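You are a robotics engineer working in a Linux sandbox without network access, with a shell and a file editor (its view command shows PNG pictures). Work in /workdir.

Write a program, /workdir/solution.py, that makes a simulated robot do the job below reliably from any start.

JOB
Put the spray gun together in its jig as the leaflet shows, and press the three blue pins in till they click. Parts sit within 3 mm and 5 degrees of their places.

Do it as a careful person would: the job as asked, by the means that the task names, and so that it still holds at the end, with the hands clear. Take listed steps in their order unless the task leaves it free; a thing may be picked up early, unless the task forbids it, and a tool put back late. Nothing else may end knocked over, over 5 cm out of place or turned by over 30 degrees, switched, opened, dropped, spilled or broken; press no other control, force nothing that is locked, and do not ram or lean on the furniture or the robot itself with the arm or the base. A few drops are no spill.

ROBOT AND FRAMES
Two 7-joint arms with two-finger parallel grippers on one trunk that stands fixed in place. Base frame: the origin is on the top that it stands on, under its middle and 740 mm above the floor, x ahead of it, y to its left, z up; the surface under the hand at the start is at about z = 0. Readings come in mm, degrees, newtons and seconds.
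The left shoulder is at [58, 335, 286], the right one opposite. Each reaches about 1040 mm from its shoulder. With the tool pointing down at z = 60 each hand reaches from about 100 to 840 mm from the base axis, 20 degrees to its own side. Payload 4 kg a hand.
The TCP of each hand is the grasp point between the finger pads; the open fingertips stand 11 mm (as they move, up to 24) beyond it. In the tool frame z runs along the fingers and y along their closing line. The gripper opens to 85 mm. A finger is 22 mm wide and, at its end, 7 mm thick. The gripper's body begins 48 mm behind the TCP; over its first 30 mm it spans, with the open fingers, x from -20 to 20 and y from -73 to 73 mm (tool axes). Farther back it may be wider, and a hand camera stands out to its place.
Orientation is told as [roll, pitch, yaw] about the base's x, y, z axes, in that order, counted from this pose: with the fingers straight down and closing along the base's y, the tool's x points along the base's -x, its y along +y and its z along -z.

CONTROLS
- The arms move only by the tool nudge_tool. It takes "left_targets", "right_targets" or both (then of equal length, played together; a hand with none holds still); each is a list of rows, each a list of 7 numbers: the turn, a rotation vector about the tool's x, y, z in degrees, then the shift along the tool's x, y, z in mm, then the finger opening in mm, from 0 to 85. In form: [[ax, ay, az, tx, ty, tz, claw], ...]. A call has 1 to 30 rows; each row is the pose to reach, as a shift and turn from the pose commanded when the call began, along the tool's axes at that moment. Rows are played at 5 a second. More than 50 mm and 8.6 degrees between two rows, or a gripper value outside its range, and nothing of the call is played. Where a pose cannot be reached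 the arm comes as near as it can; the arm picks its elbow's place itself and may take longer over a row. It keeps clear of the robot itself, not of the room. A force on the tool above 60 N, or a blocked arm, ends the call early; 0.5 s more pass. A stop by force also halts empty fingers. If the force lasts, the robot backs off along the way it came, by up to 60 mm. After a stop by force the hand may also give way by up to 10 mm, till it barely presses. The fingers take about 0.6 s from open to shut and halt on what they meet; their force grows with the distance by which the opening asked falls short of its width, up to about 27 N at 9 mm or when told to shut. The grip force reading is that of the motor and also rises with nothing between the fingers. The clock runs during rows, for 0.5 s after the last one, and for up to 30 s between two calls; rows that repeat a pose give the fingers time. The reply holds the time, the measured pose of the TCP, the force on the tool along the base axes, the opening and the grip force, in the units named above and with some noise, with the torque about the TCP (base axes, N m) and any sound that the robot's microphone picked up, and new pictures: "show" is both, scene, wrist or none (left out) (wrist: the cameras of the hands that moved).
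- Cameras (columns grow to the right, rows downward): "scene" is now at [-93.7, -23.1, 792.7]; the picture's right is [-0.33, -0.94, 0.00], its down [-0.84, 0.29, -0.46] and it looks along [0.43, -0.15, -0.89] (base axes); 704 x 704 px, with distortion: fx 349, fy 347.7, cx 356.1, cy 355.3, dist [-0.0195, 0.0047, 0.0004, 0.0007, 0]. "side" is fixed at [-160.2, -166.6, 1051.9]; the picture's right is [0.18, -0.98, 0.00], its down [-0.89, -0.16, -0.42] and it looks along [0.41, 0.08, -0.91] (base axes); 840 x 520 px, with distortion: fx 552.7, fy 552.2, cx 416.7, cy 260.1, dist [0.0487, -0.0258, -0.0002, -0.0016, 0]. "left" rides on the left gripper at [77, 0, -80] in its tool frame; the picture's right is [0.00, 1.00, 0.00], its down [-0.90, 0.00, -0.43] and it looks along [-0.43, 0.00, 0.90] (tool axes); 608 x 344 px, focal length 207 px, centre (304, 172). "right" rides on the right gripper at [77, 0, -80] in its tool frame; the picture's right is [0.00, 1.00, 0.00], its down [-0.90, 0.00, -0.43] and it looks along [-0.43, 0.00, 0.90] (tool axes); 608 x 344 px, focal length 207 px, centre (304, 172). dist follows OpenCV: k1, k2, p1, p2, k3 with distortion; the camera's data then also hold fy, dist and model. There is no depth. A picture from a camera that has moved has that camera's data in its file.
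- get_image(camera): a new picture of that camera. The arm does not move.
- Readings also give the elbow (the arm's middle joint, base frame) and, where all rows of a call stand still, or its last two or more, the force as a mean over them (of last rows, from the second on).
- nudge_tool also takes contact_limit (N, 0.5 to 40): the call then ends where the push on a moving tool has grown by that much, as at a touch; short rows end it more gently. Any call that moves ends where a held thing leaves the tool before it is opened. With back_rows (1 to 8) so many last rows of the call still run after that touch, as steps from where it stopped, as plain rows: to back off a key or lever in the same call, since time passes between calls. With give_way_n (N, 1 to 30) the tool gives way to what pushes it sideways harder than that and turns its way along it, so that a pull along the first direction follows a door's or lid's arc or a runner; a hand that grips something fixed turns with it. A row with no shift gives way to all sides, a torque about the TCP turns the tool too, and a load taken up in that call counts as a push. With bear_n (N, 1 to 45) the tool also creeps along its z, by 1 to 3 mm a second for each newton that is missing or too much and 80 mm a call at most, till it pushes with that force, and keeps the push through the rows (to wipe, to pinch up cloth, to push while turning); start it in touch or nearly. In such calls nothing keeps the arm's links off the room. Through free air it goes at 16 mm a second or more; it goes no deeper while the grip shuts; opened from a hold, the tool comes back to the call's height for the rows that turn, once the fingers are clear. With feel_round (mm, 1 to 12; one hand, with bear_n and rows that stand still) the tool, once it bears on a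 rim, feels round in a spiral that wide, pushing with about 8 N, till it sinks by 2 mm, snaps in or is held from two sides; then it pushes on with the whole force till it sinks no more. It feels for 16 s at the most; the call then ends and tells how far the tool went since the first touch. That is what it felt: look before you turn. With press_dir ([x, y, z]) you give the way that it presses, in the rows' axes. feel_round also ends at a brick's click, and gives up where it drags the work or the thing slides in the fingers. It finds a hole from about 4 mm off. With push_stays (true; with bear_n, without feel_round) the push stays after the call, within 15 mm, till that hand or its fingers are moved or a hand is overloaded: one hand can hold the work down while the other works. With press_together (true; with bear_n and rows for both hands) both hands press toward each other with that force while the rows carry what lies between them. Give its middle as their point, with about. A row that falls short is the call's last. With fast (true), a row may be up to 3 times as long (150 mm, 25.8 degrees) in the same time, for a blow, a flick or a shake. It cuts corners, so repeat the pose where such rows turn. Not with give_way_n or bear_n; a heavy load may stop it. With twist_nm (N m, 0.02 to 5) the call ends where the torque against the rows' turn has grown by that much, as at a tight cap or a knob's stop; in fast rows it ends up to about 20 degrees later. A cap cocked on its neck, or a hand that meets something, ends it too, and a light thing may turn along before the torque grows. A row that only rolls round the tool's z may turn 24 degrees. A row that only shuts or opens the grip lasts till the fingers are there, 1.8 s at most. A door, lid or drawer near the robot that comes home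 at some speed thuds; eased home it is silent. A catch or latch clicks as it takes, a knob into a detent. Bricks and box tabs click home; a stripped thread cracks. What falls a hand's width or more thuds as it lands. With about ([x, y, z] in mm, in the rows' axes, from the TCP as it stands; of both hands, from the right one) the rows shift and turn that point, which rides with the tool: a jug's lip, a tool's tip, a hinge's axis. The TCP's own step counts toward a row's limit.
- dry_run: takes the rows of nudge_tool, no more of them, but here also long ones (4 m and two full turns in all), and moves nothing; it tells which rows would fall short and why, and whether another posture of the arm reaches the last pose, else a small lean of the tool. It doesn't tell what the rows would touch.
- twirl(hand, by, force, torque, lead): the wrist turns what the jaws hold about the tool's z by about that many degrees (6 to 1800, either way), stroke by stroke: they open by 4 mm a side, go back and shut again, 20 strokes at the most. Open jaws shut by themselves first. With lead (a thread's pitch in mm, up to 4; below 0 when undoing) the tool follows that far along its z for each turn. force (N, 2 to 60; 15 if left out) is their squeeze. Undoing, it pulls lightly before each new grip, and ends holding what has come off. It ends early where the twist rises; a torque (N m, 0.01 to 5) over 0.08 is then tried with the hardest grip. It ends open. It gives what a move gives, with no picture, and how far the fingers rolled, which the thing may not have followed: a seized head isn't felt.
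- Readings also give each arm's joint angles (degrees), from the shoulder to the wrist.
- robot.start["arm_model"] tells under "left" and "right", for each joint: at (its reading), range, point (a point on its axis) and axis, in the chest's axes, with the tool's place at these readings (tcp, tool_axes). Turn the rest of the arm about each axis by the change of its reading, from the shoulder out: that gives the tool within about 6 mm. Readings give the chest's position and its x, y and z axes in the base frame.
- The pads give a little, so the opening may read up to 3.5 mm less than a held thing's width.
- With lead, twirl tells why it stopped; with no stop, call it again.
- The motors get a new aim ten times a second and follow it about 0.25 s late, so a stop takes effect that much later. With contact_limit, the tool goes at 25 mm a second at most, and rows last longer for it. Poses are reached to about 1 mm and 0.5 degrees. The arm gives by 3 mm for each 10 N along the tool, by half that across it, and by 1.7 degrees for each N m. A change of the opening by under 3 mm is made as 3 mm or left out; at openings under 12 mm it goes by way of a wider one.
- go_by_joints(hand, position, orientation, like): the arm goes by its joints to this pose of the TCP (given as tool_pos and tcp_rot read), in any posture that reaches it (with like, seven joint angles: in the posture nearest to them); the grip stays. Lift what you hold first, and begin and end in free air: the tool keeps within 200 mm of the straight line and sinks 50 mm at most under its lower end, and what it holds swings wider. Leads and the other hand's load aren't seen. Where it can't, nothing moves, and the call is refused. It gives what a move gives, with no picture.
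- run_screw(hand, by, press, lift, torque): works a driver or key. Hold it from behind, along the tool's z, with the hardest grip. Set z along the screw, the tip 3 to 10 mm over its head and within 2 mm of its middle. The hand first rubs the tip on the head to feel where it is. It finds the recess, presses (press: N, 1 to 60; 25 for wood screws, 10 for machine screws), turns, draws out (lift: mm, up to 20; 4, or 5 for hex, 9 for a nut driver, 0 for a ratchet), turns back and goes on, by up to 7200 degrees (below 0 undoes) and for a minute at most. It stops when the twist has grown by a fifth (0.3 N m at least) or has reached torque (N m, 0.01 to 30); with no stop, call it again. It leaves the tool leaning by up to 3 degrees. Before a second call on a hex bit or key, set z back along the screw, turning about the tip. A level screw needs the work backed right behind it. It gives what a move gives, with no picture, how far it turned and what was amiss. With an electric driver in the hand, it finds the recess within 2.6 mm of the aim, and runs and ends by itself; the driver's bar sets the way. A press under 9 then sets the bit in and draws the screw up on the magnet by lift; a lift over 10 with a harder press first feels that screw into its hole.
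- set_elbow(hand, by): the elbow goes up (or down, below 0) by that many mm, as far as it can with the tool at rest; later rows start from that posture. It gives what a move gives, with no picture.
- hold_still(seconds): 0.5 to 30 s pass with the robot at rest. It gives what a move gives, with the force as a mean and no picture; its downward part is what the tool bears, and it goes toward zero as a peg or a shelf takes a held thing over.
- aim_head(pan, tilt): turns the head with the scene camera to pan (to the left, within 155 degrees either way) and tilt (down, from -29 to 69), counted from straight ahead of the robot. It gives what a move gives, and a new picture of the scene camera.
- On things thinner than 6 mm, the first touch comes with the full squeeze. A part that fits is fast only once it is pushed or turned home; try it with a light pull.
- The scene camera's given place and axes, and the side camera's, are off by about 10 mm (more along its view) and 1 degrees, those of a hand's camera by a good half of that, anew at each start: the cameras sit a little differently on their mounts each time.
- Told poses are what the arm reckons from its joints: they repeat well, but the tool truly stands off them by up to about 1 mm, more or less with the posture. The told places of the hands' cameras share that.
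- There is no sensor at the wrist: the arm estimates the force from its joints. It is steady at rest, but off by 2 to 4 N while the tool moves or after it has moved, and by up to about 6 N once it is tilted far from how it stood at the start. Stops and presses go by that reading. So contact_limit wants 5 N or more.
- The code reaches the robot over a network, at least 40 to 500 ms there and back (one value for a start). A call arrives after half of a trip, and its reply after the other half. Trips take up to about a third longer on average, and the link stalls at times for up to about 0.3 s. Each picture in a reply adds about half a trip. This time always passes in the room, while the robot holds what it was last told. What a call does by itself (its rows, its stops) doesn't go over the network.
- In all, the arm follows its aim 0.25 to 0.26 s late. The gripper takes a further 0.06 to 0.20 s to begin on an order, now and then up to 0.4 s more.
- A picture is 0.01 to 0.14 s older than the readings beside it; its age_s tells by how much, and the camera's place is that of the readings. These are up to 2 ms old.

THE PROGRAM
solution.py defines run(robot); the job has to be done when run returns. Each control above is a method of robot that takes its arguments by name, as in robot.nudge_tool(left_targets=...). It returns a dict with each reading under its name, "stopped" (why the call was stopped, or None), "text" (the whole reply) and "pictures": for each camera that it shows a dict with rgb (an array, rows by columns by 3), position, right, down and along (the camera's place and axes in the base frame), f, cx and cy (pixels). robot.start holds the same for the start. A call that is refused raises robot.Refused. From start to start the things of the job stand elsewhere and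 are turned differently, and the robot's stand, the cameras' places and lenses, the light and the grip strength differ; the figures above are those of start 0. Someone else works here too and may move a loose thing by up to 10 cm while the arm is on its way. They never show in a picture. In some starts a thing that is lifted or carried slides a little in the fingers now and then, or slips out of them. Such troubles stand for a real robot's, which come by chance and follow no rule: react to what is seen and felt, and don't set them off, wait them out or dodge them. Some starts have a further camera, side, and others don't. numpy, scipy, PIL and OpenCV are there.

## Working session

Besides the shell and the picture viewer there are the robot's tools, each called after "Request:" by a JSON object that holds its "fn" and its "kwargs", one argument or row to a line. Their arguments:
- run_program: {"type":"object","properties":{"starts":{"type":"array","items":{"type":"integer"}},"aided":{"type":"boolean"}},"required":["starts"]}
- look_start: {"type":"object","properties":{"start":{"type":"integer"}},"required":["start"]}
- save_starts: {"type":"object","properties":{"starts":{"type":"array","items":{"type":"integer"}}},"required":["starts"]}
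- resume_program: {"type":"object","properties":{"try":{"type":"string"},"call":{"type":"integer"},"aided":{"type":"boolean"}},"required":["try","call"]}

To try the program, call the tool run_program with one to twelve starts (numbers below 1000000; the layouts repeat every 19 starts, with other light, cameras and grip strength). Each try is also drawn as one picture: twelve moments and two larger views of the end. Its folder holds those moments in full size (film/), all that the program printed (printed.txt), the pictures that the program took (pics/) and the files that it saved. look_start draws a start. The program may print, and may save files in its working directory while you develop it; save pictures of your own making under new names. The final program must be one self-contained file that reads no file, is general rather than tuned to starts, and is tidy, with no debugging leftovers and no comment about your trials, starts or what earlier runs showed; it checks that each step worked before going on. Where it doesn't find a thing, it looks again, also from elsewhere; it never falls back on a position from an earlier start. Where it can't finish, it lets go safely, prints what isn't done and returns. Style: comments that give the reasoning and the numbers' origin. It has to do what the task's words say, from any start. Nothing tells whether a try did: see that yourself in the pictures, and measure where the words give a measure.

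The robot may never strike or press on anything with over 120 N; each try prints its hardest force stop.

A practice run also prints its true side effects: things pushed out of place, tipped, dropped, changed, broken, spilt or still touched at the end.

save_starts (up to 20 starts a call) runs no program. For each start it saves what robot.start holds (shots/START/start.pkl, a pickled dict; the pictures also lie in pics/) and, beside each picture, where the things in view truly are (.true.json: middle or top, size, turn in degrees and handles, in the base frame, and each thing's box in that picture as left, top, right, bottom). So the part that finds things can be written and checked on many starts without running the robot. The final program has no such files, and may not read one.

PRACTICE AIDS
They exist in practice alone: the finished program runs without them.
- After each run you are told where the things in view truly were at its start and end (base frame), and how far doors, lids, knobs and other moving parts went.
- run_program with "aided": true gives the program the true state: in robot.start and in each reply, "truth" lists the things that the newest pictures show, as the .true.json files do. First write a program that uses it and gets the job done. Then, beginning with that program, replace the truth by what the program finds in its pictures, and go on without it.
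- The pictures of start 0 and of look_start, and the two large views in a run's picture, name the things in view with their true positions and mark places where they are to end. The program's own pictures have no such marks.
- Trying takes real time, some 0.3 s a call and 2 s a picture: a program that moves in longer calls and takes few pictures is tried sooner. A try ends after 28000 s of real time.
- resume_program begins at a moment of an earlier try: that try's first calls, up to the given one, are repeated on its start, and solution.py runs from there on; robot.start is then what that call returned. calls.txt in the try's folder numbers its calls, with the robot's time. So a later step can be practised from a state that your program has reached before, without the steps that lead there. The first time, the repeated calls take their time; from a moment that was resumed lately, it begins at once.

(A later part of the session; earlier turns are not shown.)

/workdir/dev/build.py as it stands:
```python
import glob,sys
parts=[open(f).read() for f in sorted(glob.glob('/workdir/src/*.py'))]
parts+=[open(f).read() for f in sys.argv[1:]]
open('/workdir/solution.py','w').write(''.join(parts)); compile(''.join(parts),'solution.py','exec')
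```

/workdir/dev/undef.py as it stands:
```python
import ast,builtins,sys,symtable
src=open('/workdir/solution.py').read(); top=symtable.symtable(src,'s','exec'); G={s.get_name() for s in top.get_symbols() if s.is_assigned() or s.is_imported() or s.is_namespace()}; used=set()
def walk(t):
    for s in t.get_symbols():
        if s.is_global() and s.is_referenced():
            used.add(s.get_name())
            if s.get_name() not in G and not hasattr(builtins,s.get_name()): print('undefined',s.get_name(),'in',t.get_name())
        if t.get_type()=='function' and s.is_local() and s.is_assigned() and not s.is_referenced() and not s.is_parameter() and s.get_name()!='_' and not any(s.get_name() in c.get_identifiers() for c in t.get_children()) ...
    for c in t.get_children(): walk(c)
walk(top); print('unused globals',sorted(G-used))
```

```bash
cd /workdir && cat src/a_head.py src/b_vision.py
```

```text
"""Put the spray gun together in its jig.

The leaflet's order is: safety catch, trigger, spring, valve, cover, and three pins that are
pressed till they click.

The head's camera finds the jig and maps the bench.  The parts have under 1 mm of play and the
cameras' told places are off by several, so each hand's camera is first measured against the
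jig.  Each part is then found by its colour and shape, fitted to a close picture, gripped, seen
again in the fingers along with the jig, and lowered with a limit on the force.  The depth that
it reaches and one more picture tell whether it sits.  A part that has been moved or has fallen
is looked for anew; one that lies badly is regripped by way of a free spot on the bench.

Numbers: the robot's are from its description and its cameras' pictures, the kit's are measured
from pictures of the parts.  Costs have no unit and only rank the choices: 1 is a small
inconvenience, 10 a reason to look for another way.
"""

import collections
import contextlib
import dataclasses
import functools
import itertools

import cv2
import numpy as np
from scipy import ndimage, optimize
from scipy.spatial.distance import cdist
from scipy.spatial.transform import Rotation

# ----------------------------------------------------------------------------
# Frames.  A pose is a 4 x 4 matrix; lengths are mm and angles degrees.
# ----------------------------------------------------------------------------

UP = np.array([0.0, 0.0, 1.0])
DOWN = np.diag([-1.0, 1.0, -1.0, 1.0])  # the tool at roll, pitch, yaw = 0


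def frame(shift=(0, 0, 0), turn=(0, 0, 0)):
    """The pose with this shift and this rotation vector."""
    pose = np.eye(4)
    pose[:3, :3] = cv2.Rodrigues(np.radians(np.array(turn, float)))[0]
    pose[:3, 3] = shift
    return pose


def flat(x, y, yaw=0.0, z=0.0):
    """A level pose."""
    return frame((x, y, z), (0, 0, yaw))


def inverse(pose):
    back = np.eye(4)
    back[:3, :3] = pose[:3, :3].T
    back[:3, 3] = -pose[:3, :3].T @ pose[:3, 3]
    return back


def carry(pose, points):
    """Points of the pose's frame, in the outer frame."""
    return np.asarray(points, float) @ pose[:3, :3].T + pose[:3, 3]


def shifted(pose, by):
    """The pose moved along the outer frame's axes."""
    return frame(by) @ pose


def about(point, shift, turn):
    """The motion that turns about the point and then shifts."""
    return frame(np.add(point, shift), turn) @ frame(np.negative(point))


def turn_of(pose):
    return Rotation.from_matrix(pose[:3, :3]).as_rotvec(degrees=True)


def bearing_of(vector):
    return float(np.degrees(np.arctan2(vector[1], vector[0])))


def yaw_of(pose):
    return bearing_of(pose[:, 0])


def apart(a, b):
    """The distance and the angle between two poses."""
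    step = inverse(a) @ b
    return float(np.linalg.norm(step[:3, 3])), float(np.linalg.norm(turn_of(step)))


def midway(values):
    return (values.min(0) + values.max(0)) / 2


def unit(v):
    return v / np.maximum(np.linalg.norm(v, axis=-1, keepdims=True), 1e-9)


# ----------------------------------------------------------------------------
# Pictures, and the fit of a known shape to the edges in them.
# ----------------------------------------------------------------------------

BENCH_RGB = np.array([100.0, 120.0, 100.0])  # every picture is scaled to show the bench so


class Camera:
    """A pinhole with OpenCV's distortion; size is the picture's (columns, rows)."""

    def __init__(self, pose, f, centre, size, dist=None):
        self.pose, self.f, self.centre, self.size, self.dist = pose, f, centre, size, dist

    @property
    def eye(self):
        return self.pose[:3, 3]

    def depth(self, points):
        return (points - self.eye) @ self.pose[:3, 2]

    def project(self, points):
        local = (points - self.eye) @ self.pose[:3, :3]
        p = local[..., :2] / np.maximum(local[..., 2:], 1.0)
        if self.dist is not None:
            k1, k2, p1, p2, k3 = self.dist
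            p = np.clip(p, -1.6, 1.6)  # outside the picture the polynomial folds back
            x, y = p[..., 0], p[..., 1]
            r2 = x * x + y * y
            k = 1 + r2 * (k1 + r2 * (k2 + r2 * k3))
            p = np.stack([x * k + 2 * p1 * x * y + p2 * (r2 + 2 * x * x),
                          y * k + 2 * p2 * x * y + p1 * (r2 + 2 * y * y)], -1)
        return np.clip(p * self.f + self.centre, -2e4, 2e4)

    def on_plane(self, pixels, z):
        """Where these pixels' rays meet the level z; far away for rays that miss it."""
        p = (np.asarray(pixels, float) - self.centre) / self.f
        if self.dist is not None:
            p = cv2.undistortPoints(p.reshape(-1, 1, 2), np.eye(3),
                                    np.array(self.dist)).reshape(p.shape)
        rays = p @ self.pose[:3, :2].T + self.pose[:3, 2]
        return self.eye + rays * (z - self.eye[2]) / np.minimum(rays[..., 2:], -1e-3)

    def inside(self, pixels, margin=3):
        return ((pixels > margin) & (pixels < self.size - 1 - margin)).all(-1)

    def mask(self, shape, pose, margin=0):
        """The pixels that the shape covers, and those within margin pixels of them."""
        covered = np.zeros(self.size[::-1], np.uint8)
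        for piece in shape.pieces:
            corners = carry(pose, piece)
            if self.depth(corners).max() > 0:
                corners = np.int32(np.round(self.project(corners) * 16))
                cv2.fillConvexPoly(covered, cv2.convexHull(corners), 1, shift=4)
        for rings in shape.faces:
            rings = [np.int32(np.round(self.project(carry(pose, r)) * 16)) for r in rings]
            cv2.fillPoly(covered, rings, 1, shift=4)
        return cv2.dilate(covered, np.ones((2 * margin + 1,) * 2)) if margin else covered


def told_pose(picture):
    axes = np.array([picture["right"], picture["down"], picture["along"]], float).T
    return frame(picture["position"], Rotation.from_matrix(axes).as_rotvec(degrees=True))


class View(Camera):
    """A picture, with the pose of its camera; gains takes out the colour cast."""

    def __init__(self, picture, pose, gains=1.0):
        self.rgb = np.float32(picture["rgb"][..., :3] * gains)
        # The told centre counts from the picture's corner, OpenCV's from a pixel's middle.
        super().__init__(pose, np.array([picture["f"], picture.get("fy") or picture["f"]]),
                         np.array([picture["cx"], picture["cy"]]) - 0.5,
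                         np.array(self.rgb.shape[1::-1]), picture.get("dist"))
        self.hidden = np.zeros(self.rgb.shape[:2], np.uint8)  # where the robot is in the way

    def colours(self):
        """The classes of pixels; each limit lies between two neighbouring colours of the scene.

        Logs of the ratios of red and blue to green don't change in a shadow; 0 is the bench.
        """
        rgb = cv2.GaussianBlur(self.rgb, (0, 0), 0.6)
        log = np.log(rgb + 6) - np.log(BENCH_RGB + 6)
        red, blue, light = log[..., 0] - log[..., 1], log[..., 2] - log[..., 1], rgb.mean(2)
        # A lamp's glare turns yellow pale, but it is then lighter than the bench and less red
        # than wood.
        brass = ((red < 0.5) & (blue < -0.35)) | ((red < 0.21) & (blue < -0.12) & (light > 140))
        green = red + 0.3 * blue < 0.07  # daylight trades a little red for blue
        # A spring's turns are thin, bright and grey, and 7 px apart at the most.
        thin = morph(log[..., 2], cv2.MORPH_TOPHAT, 7) > 0.22
        turns = thin & (abs(red - blue) < 0.4) & (light > 60)
        return {name: np.float32(pixels) for name, pixels in {
            "bench": green & ~brass & (abs(blue - red) < 0.28) & (red > -0.15) & (light > 20),
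            "red": (red > 0.55) & (blue > -0.2),
            "blue": blue - red > 0.35,
            "yellow": brass,
            "metal": np.maximum(brass, 0.7 * ~green),  # brass, with steel as a weaker sign
            "wood": (red > 0.24) & (red < 0.5) & (blue > -0.38) & (blue < -0.05),
            "dark": ~green & (light < 100) & (abs(red - blue) < 0.22),
            "white": ~green & (light > 110) & (abs(red - blue) < 0.25),
            "coil": morph(morph(turns, cv2.MORPH_CLOSE, 9), cv2.MORPH_OPEN, 5),
        }.items()}

    def seen(self, points):
        """The pixels of these points, and which of them are in open view."""
        pixels = self.project(points)
        free = sample(self.hidden, pixels, cv2.INTER_NEAREST) == 0
        return pixels, free & self.inside(pixels) & (self.depth(points) > 0)


def colour_gains(picture):
    """The factors that turn this camera's green of the bench into BENCH_RGB."""
    view = View(picture, told_pose(picture))
    ahead = box(np.arange(100, 600, 8), np.arange(-300, 300, 8), (0,))
    pixels, seen = view.seen(ahead)
    rgb = sample(cv2.blur(view.rgb, (5, 5)), pixels[seen]) + 3
    green = np.log(rgb[:, 1]) - np.log(rgb[:, ::2]).mean(1)
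    # The bench is about 18 % greener than grey; at least the greenest fifth is taken for it.
    return BENCH_RGB / (np.median(rgb[green >= min(0.12, np.quantile(green, 0.8))], 0) - 3)


def morph(image, operation, size):
    return cv2.morphologyEx(np.float32(image), operation,
                            cv2.getStructuringElement(cv2.MORPH_ELLIPSE, (size, size)))


def sample(image, pixels, how=cv2.INTER_LINEAR):
    """The image at an array of pixel places."""
    if not pixels.size:
        return np.zeros(pixels.shape[:-1] + image.shape[2:], image.dtype)
    grid = np.float32(pixels).reshape(len(pixels), -1, 2)
    values = cv2.remap(image, grid, None, how, borderMode=cv2.BORDER_REPLICATE)
    return values.reshape(pixels.shape[:-1] + image.shape[2:])


def outline(view, shape, pose, spacing=2.5):
    """Points of the shape on its silhouette, with the outward normals in the picture."""
    points, normals = [], []
    for piece in shape.pieces:
        pixels = view.project(carry(pose, piece))
        hull = cv2.convexHull(np.float32(pixels), returnPoints=False).ravel()
        after = np.roll(hull, -1)
        sides = pixels[after] - pixels[hull]
        lengths = np.linalg.norm(sides, axis=1)
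        ends = np.cumsum(lengths)
        along = np.arange(spacing / 2, min(ends[-1], 3000), spacing)
        k = np.searchsorted(ends, along)
        share = (1 - (ends[k] - along) / lengths[k])[:, None]
        points.append(piece[hull[k]] * (1 - share) + piece[after[k]] * share)
        normals.append(unit(sides[k])[:, ::-1] * [1, -1])
    points, normals = np.vstack(points), np.vstack(normals)
    pixels = view.project(carry(pose, points))
    # What counts is an edge with the shape on one side only, for 3 px each way.
    own = view.mask(shape, pose)
    keep = view.inside(pixels)
    for step, wanted in ((1.6, 0), (3.0, 0), (-1.2, 1)):
        keep &= sample(own, pixels + step * normals, cv2.INTER_NEAREST) == wanted
    return points[keep], normals[keep]


def find_edges(image, tint, pixels, normals, reach):
    """The strongest step along each normal, to a tenth of a pixel, and its height.

    The step is a fall of rgb @ tint going outward, or with no tint any change of colour.
    """
    steps = np.arange(-reach - 1.5, reach + 1.6, 0.5)
    line = pixels[:, None] + steps[:, None] * normals[:, None]
    beside = (normals[:, ::-1] * [1, -1])[:, None]
    rgb = sum(sample(image, line + k * beside, cv2.INTER_CUBIC) for k in (-1, 0, 1)) / 3
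    fall = (rgb[:, :-4] + rgb[:, 1:-3] - rgb[:, 3:-1] - rgb[:, 4:]) / 2
    fall = np.linalg.norm(fall, axis=2) if tint is None else fall @ tint
    best = np.argmax(fall[:, 1:-1], axis=1) + 1
    a, b, c = (fall[np.arange(len(best)), best + k] for k in (-1, 0, 1))
    vertex = np.clip(0.5 * (a - c) / np.minimum(a - 2 * b + c, -1e-6), -1, 1)
    offset = steps[2:-2][best] + 0.5 * vertex
    return pixels + offset[:, None] * normals, np.where((b >= a) & (b >= c), b, 0)


def fit(targets, sigma, reaches=(6, 4, 2.5, 2, 2)):
    """Least-squares fit of shapes to the edges of their pictures.

    A target is (view, shape, place, hidden): place(x) is the shape's pose for the
    unknowns x, which start at zero and stray by about sigma; hidden masks pixels
    that must not be used.  Returns x and, for each target, the number of silhouette
    points in sight and the share of them that lie within a pixel of an edge.
    """
    sigma = np.array(sigma, float)
    x = np.zeros(len(sigma))
    for reach in reaches:
        matches = []
        for view, shape, place, hidden in targets:
            pose = place(x)
            points, normals = outline(view, shape, pose)
            pixels = view.project(carry(pose, points))
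            free = sample(hidden, pixels, cv2.INTER_NEAREST) == 0
            points, normals, pixels = points[free], normals[free], pixels[free]
            edges, height = find_edges(view.rgb, shape.tint, pixels, normals, reach)
            good = height > shape.least_step
            matches.append((points[good], normals[good], edges[good], len(points)))

        def misses(x):
            return [((view.project(carry(place(x), points)) - edges) * normals).sum(1)
                    for (view, _, place, _), (points, normals, edges, _) in zip(targets, matches)]

        now = np.concatenate(misses(x))
        slope = np.stack([(np.concatenate(misses(x + 0.01 * e)) - now) / 0.01
                          for e in np.eye(len(x))], 1)
        step = np.zeros(len(x))
        for scale in reach * np.array([1, 0.5, 0.3, 0.2, 0.2]):
            # Neighbouring points share their errors, so each counts as 0.6 px unsure.
            weight = 1 / (1 + ((now + slope @ step) / scale) ** 2) ** 2 / 0.6 ** 2
            normal = slope.T @ (slope * weight[:, None]) + np.diag(sigma ** -2)
            step = -np.linalg.solve(normal, slope.T @ (weight * now) + x / sigma ** 2)
        x = x + step
    counts = [match[3] for match in matches]
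    shares = [float((np.abs(m) < 1).sum() / max(n, 1)) for m, n in zip(misses(x), counts)]
    return x, counts, shares


def search(view, shape, rest, backdrop="bench", wanted=lambda spot: True):
    """Where the shape may lie as in the pose rest, by its colour: (score, pose), best first.

    Round each blob of the colour, the picture is redrawn as if the camera looked straight
    down, so that the shape's image only shifts as it moves, and matched in every heading.
    The score is the share of the image that has the colour, times the share of a narrow
    ring round it that is backdrop (None: any other colour).  What is out of sight counts
    as 0.35.
    """
    corners = carry(rest, shape.corners)
    middle = midway(corners)
    extent = np.linalg.norm((corners - middle)[:, :2], axis=1).max()
    colour = view.colours[shape.colour] * (1 - view.hidden)
    backdrop = view.colours[backdrop] if backdrop else 1 - view.colours[shape.colour]
    _, _, stats, centres = cv2.connectedComponentsWithStats(np.uint8(colour))
    finds = []
    for area, spot in zip(stats[1:, 4], view.on_plane(centres[1:], middle[2])):
        height, far = view.eye[2] - spot[2], np.linalg.norm(spot - view.eye)
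        area *= (view.depth(spot) / view.f[0]) ** 2 * view.depth(spot) / height
        # A blob may be a small piece of the thing, or the thing run together with others.
        if not 0.07 < area / shape.area < 6 or far > min(3 * height, 1400) or not wanted(spot):
            continue
        cell = (extent + 10 * far / height) / 30  # mm a pixel: the shape spans 60 of the 131
        plan = Camera(frame(view.eye, (180, 0, 0)), height / cell,
                      65 - (spot - view.eye)[:2] * [1, -1] / cell, np.array([131, 131]))
        pixels, seen = view.seen(plan.on_plane(np.dstack(np.mgrid[:131, :131][::-1]), spot[2]))
        own, behind = (np.float32(np.where(seen, sample(image, pixels), 0.35))
                       for image in (colour, backdrop))
        if (behind[35:96, 35:96] > 0.5).mean() < 0.08:  # too little backdrop to be worth a match
            continue

        def match(yaw):
            pose = flat(*spot[:2], yaw) @ frame(-middle * [1, 1, 0]) @ rest
            image = np.float32(plan.mask(shape, pose)[30:101, 30:101])
            inner, outer = (cv2.dilate(image, np.ones((k, k))) for k in (3, 7))
            ring = outer - inner
            score = (cv2.matchTemplate(own, image / image.sum(), cv2.TM_CCORR)
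                     * cv2.matchTemplate(behind, ring / ring.sum(), cv2.TM_CCORR))
            _, top, _, (column, row) = cv2.minMaxLoc(score)
            return top, yaw, shifted(pose, ((column - 30) * cell, (30 - row) * cell, 0))

        rough = max(map(match, range(0, 360, 9)))[1]
        finds.append(max(map(match, rough + np.arange(-4.5, 5, 1.5)))[::2])
    return sorted(finds, key=lambda find: -find[0])
```

```bash
cd /workdir && cat src/c_parts.py src/g_grips.py
```

```text
# ----------------------------------------------------------------------------
# The kit.  Sizes are measured from hand-camera pictures of the parts.  Each part's
# frame is parallel to the gun's when it is in place: the muzzle points along -x,
# the grip hangs along -y, z = 0 is the bench and the origin the jig's middle.
# ----------------------------------------------------------------------------


class Shape:
    """A union of convex pieces, each given by its corners, and of flat faces.

    colour names its class of pixels; rgb @ tint falls by least_step or more at its edge.
    """

    def __init__(self, pieces, colour=None, tint=None, least_step=8, faces=()):
        self.pieces, self.faces = pieces, faces
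        self.colour, self.least_step = colour, least_step
        self.tint = None if tint is None else np.float32(tint)
        self.corners = np.vstack(pieces)
        self.middle = midway(self.corners)
        self.size = np.ptp(self.corners, axis=0).max()

    def top(self, pose):
        return carry(pose, self.corners)[:, 2].max()

    def area(self):
        """Seen from above, in square mm."""
        above = Camera(frame((0, 0, 1e4), (180, 0, 0)), 1e4, 250, np.array([500, 500]))
        return float(above.mask(self, np.eye(4)).sum())


def lift(xy, z):
    return np.c_[xy, np.full(len(xy), z)]


def circle(x, y, radius):
    angles = np.arange(20) * np.pi / 10
    return np.c_[x + radius * np.cos(angles), y + radius * np.sin(angles)]


def bar(a, b, radius, z0, z1):
    """An upright bar with round ends at a and b."""
    rim = np.vstack([circle(*a, radius), circle(*b, radius)])
    return np.vstack([lift(rim, z0), lift(rim, z1)])


def box(xs, ys, zs):
    return np.array([(x, y, z) for x in xs for y in ys for z in zs], float)


def rod(x, y, heading, profile):
    """A level turned piece from (x, y, 0) on; profile holds (distance, radius)."""
    rings = [np.c_[np.full(20, along), circle(0, 0, radius)] for along, radius in profile]
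    return carry(flat(x, y, heading), np.vstack(rings))


def slab(polygons, profile, *look):
    """A plate with windows; profile holds (inset of the edge, z)."""
    def inset(corners, by):
        normals = unit(np.roll(corners, -1, 0) - corners)[:, ::-1] * [-1, 1]
        mitre = normals + np.roll(normals, 1, 0)
        return corners + by * mitre / (mitre * normals).sum(1)[:, None]

    faces = [[lift(inset(p, by), z) for p in polygons] for by, z in profile]
    walls = [np.array([face[j][i] for face in faces for i in (k - 1, k)])
             for j, p in enumerate(polygons) for k in range(len(p))]
    return Shape(walls, *look, faces=faces)


OUTLINE = np.array([(-92.9, 89.0), (-92.5, 47.5), (-62.6, 45.1), (-51.9, 32.2), (-34.2, -67.1),
                    (-15.6, -91.5), (51.9, -91.5), (95.1, -82.3), (71.4, 30.4), (75.0, 75.1),
                    (59.0, 91.2)])
WINDOW = np.array([(-39.2, 28.3), (26.8, 28.3), (46.5, -67.6), (-22.2, -67.6)])
POCKET = np.array([(-33.2, 48.7), (-8.3, 48.7), (-8.3, 61.5), (-33.2, 61.5)])  # of the spring
CATCH_POST, TRIGGER_POST = (35.2, -79.0), (1.2, 42.4)
PIN_HOLES = [(-72.9, 58.1), (63.2, 63.3), (79.1, -67.0)]
SEAT, FLOOR, BED, RIM = 6.0, 10.0, 14.5, 20.0  # the shell's underside, floor, pocket and rim
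LEVER, TOP = 29.0, 34.0  # the tops of catch and trigger on their posts; those of posts and cover

PLATE = Shape([box((-106.7, 106.7), (-102.7, 102.7), (0, SEAT))], "white", (1, 0, 0), 20)
SHELL = slab([OUTLINE, WINDOW], [(1, SEAT), (0, 7), (0, RIM)], "dark", (-1, -1, -1), 60)
GUN = slab([OUTLINE, WINDOW], [(1, SEAT), (0, 7), (0, 33), (1, TOP)], "dark", (-1, -1, -1), 60)
RIBS = [bar((x, a), (x, b), 1, 0, RIM) for x, a, b in ((-34, 48, 62), (21, 60, 68), (53, 55, 80))]
BOSSES = [bar(hole, hole, 5, 0, RIM) for hole in PIN_HOLES]
GUARD = bar((-45, 26), (-28, -66), 5, 0, RIM)
# The shell as the fingers meet it, by height: floor, the pocket's sides, walls and ribs, posts.
RELIEF = [slab([OUTLINE, WINDOW], [(0, FLOOR)]),
          Shape([bar((-34, y), (-10, y), 1, 0, 17) for y in (48, 62)]),
          Shape(slab([OUTLINE, WINDOW], [(2.5, 0), (0, RIM)]).pieces + BOSSES + RIBS + [GUARD]),
          Shape([bar(post, post, 2.5, 0, TOP) for post in (CATCH_POST, TRIGGER_POST)])]
COVER = slab([OUTLINE, WINDOW], [(0, 0), (0, 13), (1, 14)], "dark", (0.8, -2, 0.8), 10)
LABEL = Shape([box((-50.4, 20.4), (64.0, 80.6), (14,))], "white", (1, 1, 1), 60)
CATCH = Shape([bar((0, 0), (0, 0), 7.1, 0, 19), bar((0, 0), (-4.6, 26), 4.5, 0.5, 18.5),
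               bar((0, 0), (-17, 0), 4, 0.5, 18.5)], "yellow", (1, 0, -1), 20)
BLADE = [(0, 14), (0, 0), (-4, -37.5), (-2.2, -81.4), (2.7, -119.2)]
TRIGGER = Shape([bar((0, 0), (0, 0), 8.5, 0, 19)]
                + [bar(a, b, 6, 0, 19) for a, b in zip(BLADE, BLADE[1:])], "red", (1, -1, 0), 20)
# The origin of a lever is under its bore, the valve's in the middle of its brass block, and a
# pin's on the top of its head.  A tube is given by its outer end and its heading.
TUBES = [(-137.9, 8.5, 180.0), (25.8, -164.35, -80.2)]
NOZZLES = [rod(*end, profile) for end in TUBES for profile in
           ([(0, 8.4), (1, 9.35), (7.4, 9.35), (8.4, 8.4)], [(8.4, 7.1), (18.4, 7.1), (19.4, 6.1)])]
PIPES = Shape([rod(*end, [(-length, 6), (0, 6)]) for end, length in zip(TUBES, (125, 152))])
VALVE = Shape([box((-13.5, 13.5), (-14.7, 14.7), (-9.4, 9.4))] + NOZZLES + PIPES.pieces, "metal")
# Steel and the sides of the block mirror what is round them; these edges are the clean ones.
BRASS = Shape([box((-13.5, 13.5), (-14.7, 14.7), (9.4,))] + NOZZLES, "yellow", (1, 0, -1), 20)
PIN = Shape([rod(0, 0, 0, [(0, 4.35), (1.4, 5.75), (9, 5.75)]),
             rod(0, 0, 0, [(5, 2.4), (25, 2.4), (26.8, 1.2)])], "blue", (-1, 0, 1), 15)
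STUB = Shape([PIN.pieces[0], rod(0, 0, 0, [(5, 2.4), (18, 2.4)])], "blue")  # what shows over a hole
BLOCK = Shape([box((-54.75, 54.75), (-37.75, 37.75), (0, 20))], "wood", (1, -0.75, 0), 12)
SPRING = Shape([rod(0, 0, 0, [(-11.5, 4.8), (11.5, 4.8)])], "coil")  # as it shows; it is 25 x 11


# ----------------------------------------------------------------------------
# How each part is held, and where it goes.
# ----------------------------------------------------------------------------


@dataclasses.dataclass(eq=False)
class Grip:
    pose: np.ndarray  # the tool's, in the part's frame
    width: float  # of the part between the pads
    opening: float  # with which the fingers come down
    cost: float
    rest: int = 0  # in which of its rests the part is put down from this grip

    def points(self):
        """The hand's skin as it comes down, and the fingertips once they have all but closed."""
        return np.vstack([hand_points(round(self.opening)), tip_points(round(self.width) + 4)])

    def tool(self, pose):
        """Where the tool goes for a part at this pose: with both fingertips equally high."""
        tool = pose @ self.pose
        turn = -np.degrees(np.arcsin(tool[2, 1])) * unit(np.cross(tool[:3, 1], UP))
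        return about(carry(tool, tip_beyond(self.width) * UP), 0, turn) @ tool

    def suits(self, pose):
        """Whether the hand then comes from above, closes about level and stays off the bench."""
        across, closing, along, height = (pose @ self.pose)[2]
        return (abs(closing) < 0.35 and along < -0.3
                and height + tip_beyond(self.width) * along - 11 * abs(across) > -1.5)


@dataclasses.dataclass(eq=False)
class Part:
    name: str
    shape: Shape
    edges: list  # the shapes that are fitted to pictures
    rests: list  # the poses in which it lies on the level z = 0, the usual one first
    grips: list  # these leave the fingers room in the shell
    ferry: list  # with these grips the part can only be moved to another spot on the bench
    places: list  # in the jig's frame; more than one where the part is round
    engage: float  # how far above its place it first meets something
    play: float  # how far it may be off to the side and still go down
    snag: float = 2.8  # how far short of its place it may stop; on a rib it would be 4.5 mm short
    drop: float = 0.0  # how far above its place it is let go
    passing: list = ()  # grips of the toppled part, from which the other hand takes it over

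    @property
    def small(self):
        """Whether it is the spring or a pin: these are round about their x axis, and roll."""
        return len(self.places) > 1

    def stands(self, pose):
        """Whether it is a small part on its end."""
        return self.small and abs(pose[2, 0]) > 0.7

    def lying_at(self, spot, rest=0):
        """Its pose on the bench with its middle over the spot."""
        pose = self.rests[rest]
        return shifted(pose, (spot - carry(pose, self.shape.middle)) * [1, 1, 0])


def pinches(x, y, headings, low, width, leans=(0,), cost=0.0, room=7):
    """Grips with the fingertips' middle at (x, y) and their lowest corner at z = low.

    The camera is toward the heading; the fingers come down with room mm to spare each side.
    A leaning pad's corner is lower than its middle, which is 11 mm from it.
    """
    back = frame((0, 0, -tip_beyond(width)))
    return [Grip(tool_pose((x, y, low + 11 * abs(np.sin(np.radians(lean)))), heading, lean) @ back,
                 width, width + 2 * room, cost + abs(lean) / 8)
            for heading in headings for lean in leans]


def nips(x, headings, low, width, leans, cost=0.0, room=7, y=0):
    """Leaning grips of a round thing that lies along x, with the pads' lower corners alone.

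    What these corners cover at the height of its axis has its middle at (x, y).
    """
    grips = []
    for heading, lean in itertools.product(headings, leans):
        angle = np.radians(abs(lean))
        ahead = (11 * np.cos(angle) + low / np.tan(2 * angle)) * np.sign(lean)
        tips = carry(flat(x, y, heading), (ahead, 0, 0))
        grips += pinches(*tips[:2], [heading], low, width, [lean], cost, room)
    return grips


def all_round(shape, low, slack=0.0):
    """Upright grips of a small part that lies along x, from all sides, for a tight spot.

    Square on, they are surest.  The part is wider than its shape by slack.
    """
    grips = []
    for heading, aside in itertools.product(range(0, 360, 15), (0, 4, -4)):
        along, across, _ = carry(flat(0, 0, -heading), shape.corners).T
        x, y, _ = carry(flat(0, 0, heading), (along.mean() + aside, midway(across), 0))
        cost = 4 * abs(np.sin(np.radians([heading, 2 * heading]))).sum() + abs(aside) / 4
        grips += pinches(x, y, [heading], low, np.ptp(across) + slack, (0,), cost + 1, 3.5)
    return grips


def lying(height):
    return flat(0, 0, 0, height)


def on_end(height):
    """With x upward."""
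    return frame((0, 0, height), (0, -90, 0))


def toppled(shape, heading=None):
    """On the side that faces this heading, with its top toward -x; or else upside down."""
    pose = (frame(turn=(180, 0, 0)) if heading is None
            else frame(turn=(0, -90, 0)) @ flat(0, 0, 180 - heading))
    return shifted(pose, -carry(pose, shape.corners)[:, 2].min() * UP)


def regrasped(grips, pose, rest=0):
    """Grips that were laid out round the part at this pose, in the part's own frame."""
    return [dataclasses.replace(grip, pose=inverse(pose) @ grip.pose, rest=rest) for grip in grips]


def tumbling(rest):
    """Grips across the ends of the catch on this side, for a quarter turn about the pads.

    Taken by its top it can be stood up; taken by its bottom, brought down from its back.
    The ends are round, with their axes 4 mm up, and the catch is 19 mm thick.  Where there
    is no room for that, it is first taken out by its faces.
    """
    across = carry(CATCH_RESTS[rest], CATCH.corners)[:, 1]
    pose, width = shifted(CATCH_RESTS[rest], (0, -midway(across), -4.2)), np.ptp(across)
    by_top = nips(-14.5, [0], -3, width, [60]) + nips(-16.5, [180], -3, width, [-30])
    others = nips(-4.5, [180], -3, width, [60])
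    for y, low in itertools.product((0, 9, -9), (-2, 3)):
        others += pinches(-9.5, y, [90, 270], low, 19, LEANS[:3], 16 + abs(y) / 3 + low / 2, room=5)
    return regrasped(by_top, pose) + regrasped(others, pose, rest)


def offering(rest):
    """Grips at either end of the toppled trigger, with the camera turned away from its middle."""
    pose, grips = TRIGGER_RESTS[rest], []
    width = 12 if abs(pose[2, 2]) > 0.5 else 19
    for end in (flat(0.3, -100, 277.4, 9.5), flat(-2.2, -21, 84, 9.5)):  # along the blade there
        grips += pinches(*(pose @ end)[:2, 3], [yaw_of(pose @ end)], 3, width, (0, 20, -20))
    return regrasped(grips, pose, rest)


LEANS = (0, 15, -15, 30, -30)
# A part that has fallen may lie on any side of its hull.
CATCH_RESTS = [lying(0)] + [toppled(CATCH, heading) for heading in (15.7, 155.5, 259.5, None)]
TRIGGER_RESTS = [lying(0)] + [toppled(TRIGGER, heading) for heading in (0.1, 182.3, None)]

# The catch is held high on its thumb lever, so that the fingertips stay above the shell's rim.
CATCH_PART = Part(
    "safety catch", CATCH, [CATCH], CATCH_RESTS,
    grips=pinches(-3.55, 20.2, [-80], 10.5, 9, (0, 10, -10), room=5),
    ferry=(pinches(-3.7, 21, [-80, 100], 5, 9, LEANS, room=5)
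           + pinches(-2.1, 11.7, [10, 190], 4, 38, LEANS, 2, room=5)
           + tumbling(1) + tumbling(2) + tumbling(3)),
    places=[flat(*CATCH_POST, 0, FLOOR)], engage=TOP - FLOOR, play=0.7)

# The trigger is held by its blade, where the fingers come down in the shell's window.
SECTIONS = [(0, 4, 90, 17), (-2.7, -25, 84, 12), (-3.5, -52, 92.3, 12), (-2.6, -70, 92.3, 12),
            (0.9, -105, 97.4, 12)]  # x, y, heading and width along it; its middle is at y = -52
TRIGGER_PART = Part(
    "trigger", TRIGGER, [TRIGGER], TRIGGER_RESTS,
    grips=(pinches(-3.2, -30, [84], 4, 12, LEANS[:3], room=6)
           + pinches(-3.5, -50, [92.3], 4, 12, LEANS[:3], 2, room=6)),
    ferry=[grip for x, y, heading, width in SECTIONS for grip in
           pinches(x, y, [heading, heading + 180], 4, width, LEANS, abs(y + 52) / 20, room=5)],
    places=[flat(*TRIGGER_POST, 0, FLOOR)], engage=TOP - FLOOR, play=0.7, snag=3.5,
    passing=offering(1) + offering(2) + offering(3))

# The fingertips reach just under the spring's axis, and so stay above the pocket's sides.
# Between the rib and the trigger's arm it has 2.5 mm to spare.
SPRING_PART = Part(
    "spring", SPRING, [SPRING], [lying(5.5), on_end(12.5)],
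    grips=pinches(0, 0, [0, 180], -2.3, 11, room=4),
    ferry=(all_round(SPRING, -2.6, 1.7) + nips(0, [0, 180], -2.8, 11, LEANS[1:], room=4)
           + [grip for y in (0, 2.5, -2.5)
              for grip in nips(0, [90, 270], -2, 25, (40, -40), 4, 3.5, y)]
           + nips(7.5, [0], -3.5, 11, [-30], 8)),  # this one lays it down if it stands on end
    places=[flat(-19.8, 55, yaw, RIM) for yaw in (0, 180)], engage=15, play=0.65, drop=0.8)

# The valve is held by its inlet pipe, near its centre of mass and between two ribs.
VALVE_PART = Part(
    "valve", VALVE, [BRASS], [lying(9.5)],
    grips=pinches(5.1, -44.5, [99.8], -3, 12, room=4),
    ferry=(pinches(5.1, -44.5, [99.8, -80.2], -7, 12, LEANS)
           + pinches(9.5, -70, [99.8, -80.2], -7, 12, LEANS, 5)),
    places=[flat(39, 67.3, 0, RIM)], engage=12, play=0.7, drop=0.5)

# The cover is held across the handle, with one finger in the window.  Where it misses a post or
# a boss, it stops about 4 mm short or more.
COVER_PART = Part(
    "cover", COVER, [COVER, LABEL], [lying(0)],
    grips=pinches(53.6, 7.5, [101.8], 2.5, 44.2, (0, 12, -12), room=6),
    ferry=(pinches(53.6, 7.5, [101.8, -78.2], 2, 44.2, LEANS)
           + pinches(-5, 59.3, [0, 180], 2, 62, LEANS, 1)),
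    places=[flat(0, 0, 0, RIM)], engage=TOP - RIM, play=0.7, snag=2.0)

# A pin is taken by its head from behind, so that a quarter turn about the pads stands it up
# with its shaft free.  It is 26.8 mm long, and is let go with its tip 10 mm under the cover's top.
PIN_PARTS = [Part(
    f"pin {number}", PIN, [PIN], [lying(5.75), on_end(0)],
    grips=[dataclasses.replace(grip, cost=cost)
           for grip, cost in zip(nips(2, [0], -4.5, 11.5, (60, 52)), (0, 2))],
    ferry=(pinches(4.5, 0, [0, 180], -4, 11.5) + nips(4.5, [0, 180], -4.5, 11.5, LEANS[1:])
           + all_round(PIN, -4)
           + nips(24, [0], -4.5, 4.8, [-30], 15)),  # this one lays it down if it stands on its head
    places=[flat(*hole, yaw, TOP + 26.8 - 10) @ frame(turn=(0, 90, 0))
            for yaw in range(0, 360, 20)],
    engage=10, play=1.3) for number, hole in enumerate(PIN_HOLES, 1)]

PARTS = [CATCH_PART, TRIGGER_PART, SPRING_PART, VALVE_PART, COVER_PART] + PIN_PARTS
```

```bash
cd /workdir && sed -n 1,150p src/i_find.py
```

```text
# ----------------------------------------------------------------------------
# Finding a part.
# ----------------------------------------------------------------------------

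SURE = 0.45  # a true fit has over half of its outline on edges, a false one under a quarter
# How far a fit may stray (x, y, z and the turns about them) for a part that lies flat, for a
# long one that may be propped on something, and for a small one that has fallen.
LEVEL, ASKEW, FALLEN = (4, 4, 0.2, 0.05, 0.05, 6), (4, 4, 5, 4, 4, 6), (4, 4, 3, 12, 12, 8)


def fit_part(part, views, place, sigma):
    """The part's fitted pose, and the share of its outline that lies on edges."""
    targets = []
    for view in views:
        pipes = view.mask(PIPES, place(np.zeros(len(sigma))), 1) if part is VALVE_PART else 0
        targets += [(view, shape, place, view.hidden | pipes) for shape in part.edges]
    x, counts, shares = fit(targets, sigma, (10,) * (part is VALVE_PART) + (7, 5, 3, 2, 2))
    return place(x), np.dot(counts, shares) / max(sum(counts), 20)


def fit_near(part, views, pose, sigma):
    """The same, for a part that may stray from this pose about its middle."""
    middle = carry(pose, part.shape.middle)
    return fit_part(part, views, lambda x: about(middle, x[:3], x[3:]) @ pose, sigma)


def fit_stub(view, pose):
    """Fit a pin that stands in a hole by the middle of the blue within 15 pixels of it.

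    Returns the pose, and how well the two patches then cover each other.
    """
    shown, level = 1 - view.hidden, carry(pose, STUB.middle)[2]
    for _ in range(4):
        own = view.mask(STUB, pose) * shown
        blob = view.colours[STUB.colour] * view.mask(STUB, pose, 15) * shown
        if min(own.sum(), blob.sum()) < 20:
            return pose, 0.0
        here, there = (view.on_plane(np.argwhere(mask)[:, ::-1], level).mean(0)
                       for mask in (own, blob))
        pose = shifted(pose, there - here)
    own = view.mask(STUB, pose) * shown
    return pose, (own * blob).sum() / np.maximum(own, blob).sum()


def fit_coil(view, pose):
    """Fit a lying spring by the ripple of light that its 6 turns make, 3.75 mm apart.

    Returns the pose, and how much of the light's change along it is that ripple (0 to 1).
    """
    windows, finds = np.lib.stride_tricks.sliding_window_view, []
    patch = box(np.arange(-18, 18, 0.375), np.arange(-10, 10, 0.5), (0,)).reshape(96, 40, 3)
    for yaw in range(-90, 90, 3):
        turned = pose @ flat(0, 0, yaw)
        axis = turned[:3, 0]
        facing = 4.7 * unit(np.cross(np.cross(axis, view.eye - pose[:3, 3]), axis))  # its lit side
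        pixels = view.project(carry(turned, patch) + facing)
        light = sample(view.rgb, pixels, cv2.INTER_CUBIC).mean(2)
        ripple = (light - cv2.blur(light, (1, 10))) * np.exp(2j * np.pi * patch[..., 0] / 3.75)
        ripple = windows(abs(windows(ripple, 60, 0).mean(2)), 18, 1).mean(2)  # over 22.5 x 9 mm
        i, j = np.unravel_index(ripple.argmax(), ripple.shape)
        best = np.s_[i:i + 60, j:j + 18]
        finds.append((ripple[i, j], turned @ frame(patch[best].mean((0, 1))),
                      np.sqrt(2) * ripple[i, j] / (light[best].std(0).mean() + 3)))
    return max(finds, key=lambda find: find[0])[1:]


def fit_ring(view, pose):
    """Find a spring on end by its top turn, which is lighter than its bore and what is round it.

    Returns the pose, and the share of the turn of which that is true, to the fourth power:
    the round end of a lever can come to three quarters.
    """
    shifts = box(range(-88, 89), range(-88, 89), (0,))
    rings = pose[:3, 3] + [lift(circle(0, 0, radius), 12.5) for radius in (4.5, 2.6, 6.4)]
    light = sample(view.rgb.mean(2), view.project(shifts[:, None, None] + rings), cv2.INTER_CUBIC)
    lead = light[:, 0] - np.maximum(light[:, 1] + 10, light[:, 2])
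    best = np.minimum(lead, 60).mean(1).argmax()
    return shifted(pose, shifts[best]), (lead[best] > 25).mean() ** 4


def fit_pin(part, views, pose):
    """Fit a lying pin.  It is level, or tipped by 11 degrees onto its point, or propped.

    One picture hardly tells which; one from behind and one from the side do.  The arm errs
    differently in each, so the last one alone then gives the place.
    """
    edge = np.array([9, 0, -5.75])  # of the head; it tips about this

    def tipped(tilt):
        return lambda x: (frame(carry(pose, edge) + x[:3], (yaw_of(pose) + x[3]) * UP)
                          @ frame(turn=(0, tilt + x[4], 0)) @ frame(-edge))

    if len(views) == 1:
        return fit_part(part, views, tipped(5.5), (4, 4, 0.2, 6, 3))
    seen, share = fit_part(part, views, tipped(5.5), (4, 4, 0.7, 6, 8))
    tilt = -np.degrees(np.arcsin(seen[2, 0]))
    if not -7 < tilt < 18:
        return seen, share
    return fit_part(part, views[-1:], tipped(11 * (tilt > 5.5)), (4, 4, 0.2, 6, 0.5))


def brass_poses(view):
    """Poses of the valve that put its block and its two nozzles on three blobs of brass.

    These also find it where it lies askew across the jig, whose white passes for steel.
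    """
    marks = np.array([(0, 0, 5)] + [carry(flat(*end), (9.7, 0, 0)) for end in TUBES])
    _, _, stats, centres = cv2.connectedComponentsWithStats(np.uint8(view.colours["yellow"]))
    for pixels in itertools.permutations(centres[1:][stats[1:, 4] > 40], 3):
        spots = view.on_plane(pixels, RIM)
        if (np.abs(cdist(spots, spots) - cdist(marks, marks)).max() < 30
                and np.cross(*(spots[1:] - spots[0]))[2] > 0):
            start = flat(*spots[0, :2], bearing_of(spots[0] - spots[1]), RIM)

            def misses(x):
                seen = view.project(carry(start @ frame(x[:3], x[3:]), marks))
                return np.r_[(seen - pixels).ravel(), x / (30, 30, 10, 6, 6, 20)]

            best = optimize.least_squares(misses, np.zeros(6))
            if best.cost < 12:  # five standard deviations
                yield start @ frame(best.x[:3], best.x[3:])


def label_poses(view, jig):
    """Poses of the cover that put its label on a strip with dark all round it.

    These find it where it lies across the shell, which is as dark.  It then slopes away from
    the jig, by up to 20 degrees.  The strip's length, with its rim, tells how far away it is.
    """
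    rims, _ = cv2.findContours(np.uint8(view.colours["dark"]), cv2.RETR_LIST, cv2.CHAIN_APPROX_NONE)
    for rim in rims:
        centre, sides, angle = cv2.minAreaRect(np.float32(view.on_plane(rim[:, 0], TOP)[:, :2]))
        if 58 < max(sides) < 88 and 13 < min(sides) < 24:
            centre = view.eye + ((*centre, TOP) - view.eye) * (LABEL.size + 1) / max(sides)
            for turn, tilt in itertools.product((0, 180), (0, 8, 16)):
                heading = angle + 90 * np.argmax(sides) + turn
                pose = frame(centre, heading * UP) @ frame(-LABEL.middle)
                hinge = unit(np.cross(UP, carry(pose, COVER.middle) - jig[:3, 3]))
                yield about(centre, 0, tilt * hinge) @ pose


class Finder:
    """Searches the pictures for parts, and takes more pictures where it has to."""

    def __init__(self, station):
        self.station = station
        self.proof = None  # the picture in which a part was last spotted
```

```bash
cd /workdir && python3 dev/build.py && wc solution.py && python3 -m py_compile solution.py && python3 dev/undef.py 2>&1 | tail -8; grep -n -i "open(\|pickle\|truth\|debug\|trial\|start 0\|import os" solution.py; md5sum solution.py; cp solution.py tmp/final_a.py
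```

```text
  2401  15927 120612 solution.py
unused local room sight
unused local yaw drags_for
unused local edge drags_for
unused local ahead hand_over
unused local end lower
unused local rooms clear_ways
unused local limit clear_ways
unused globals ['run', 'toppled']
9161aa9976073b5bd8d5ab2be0d67ca5  solution.py
```

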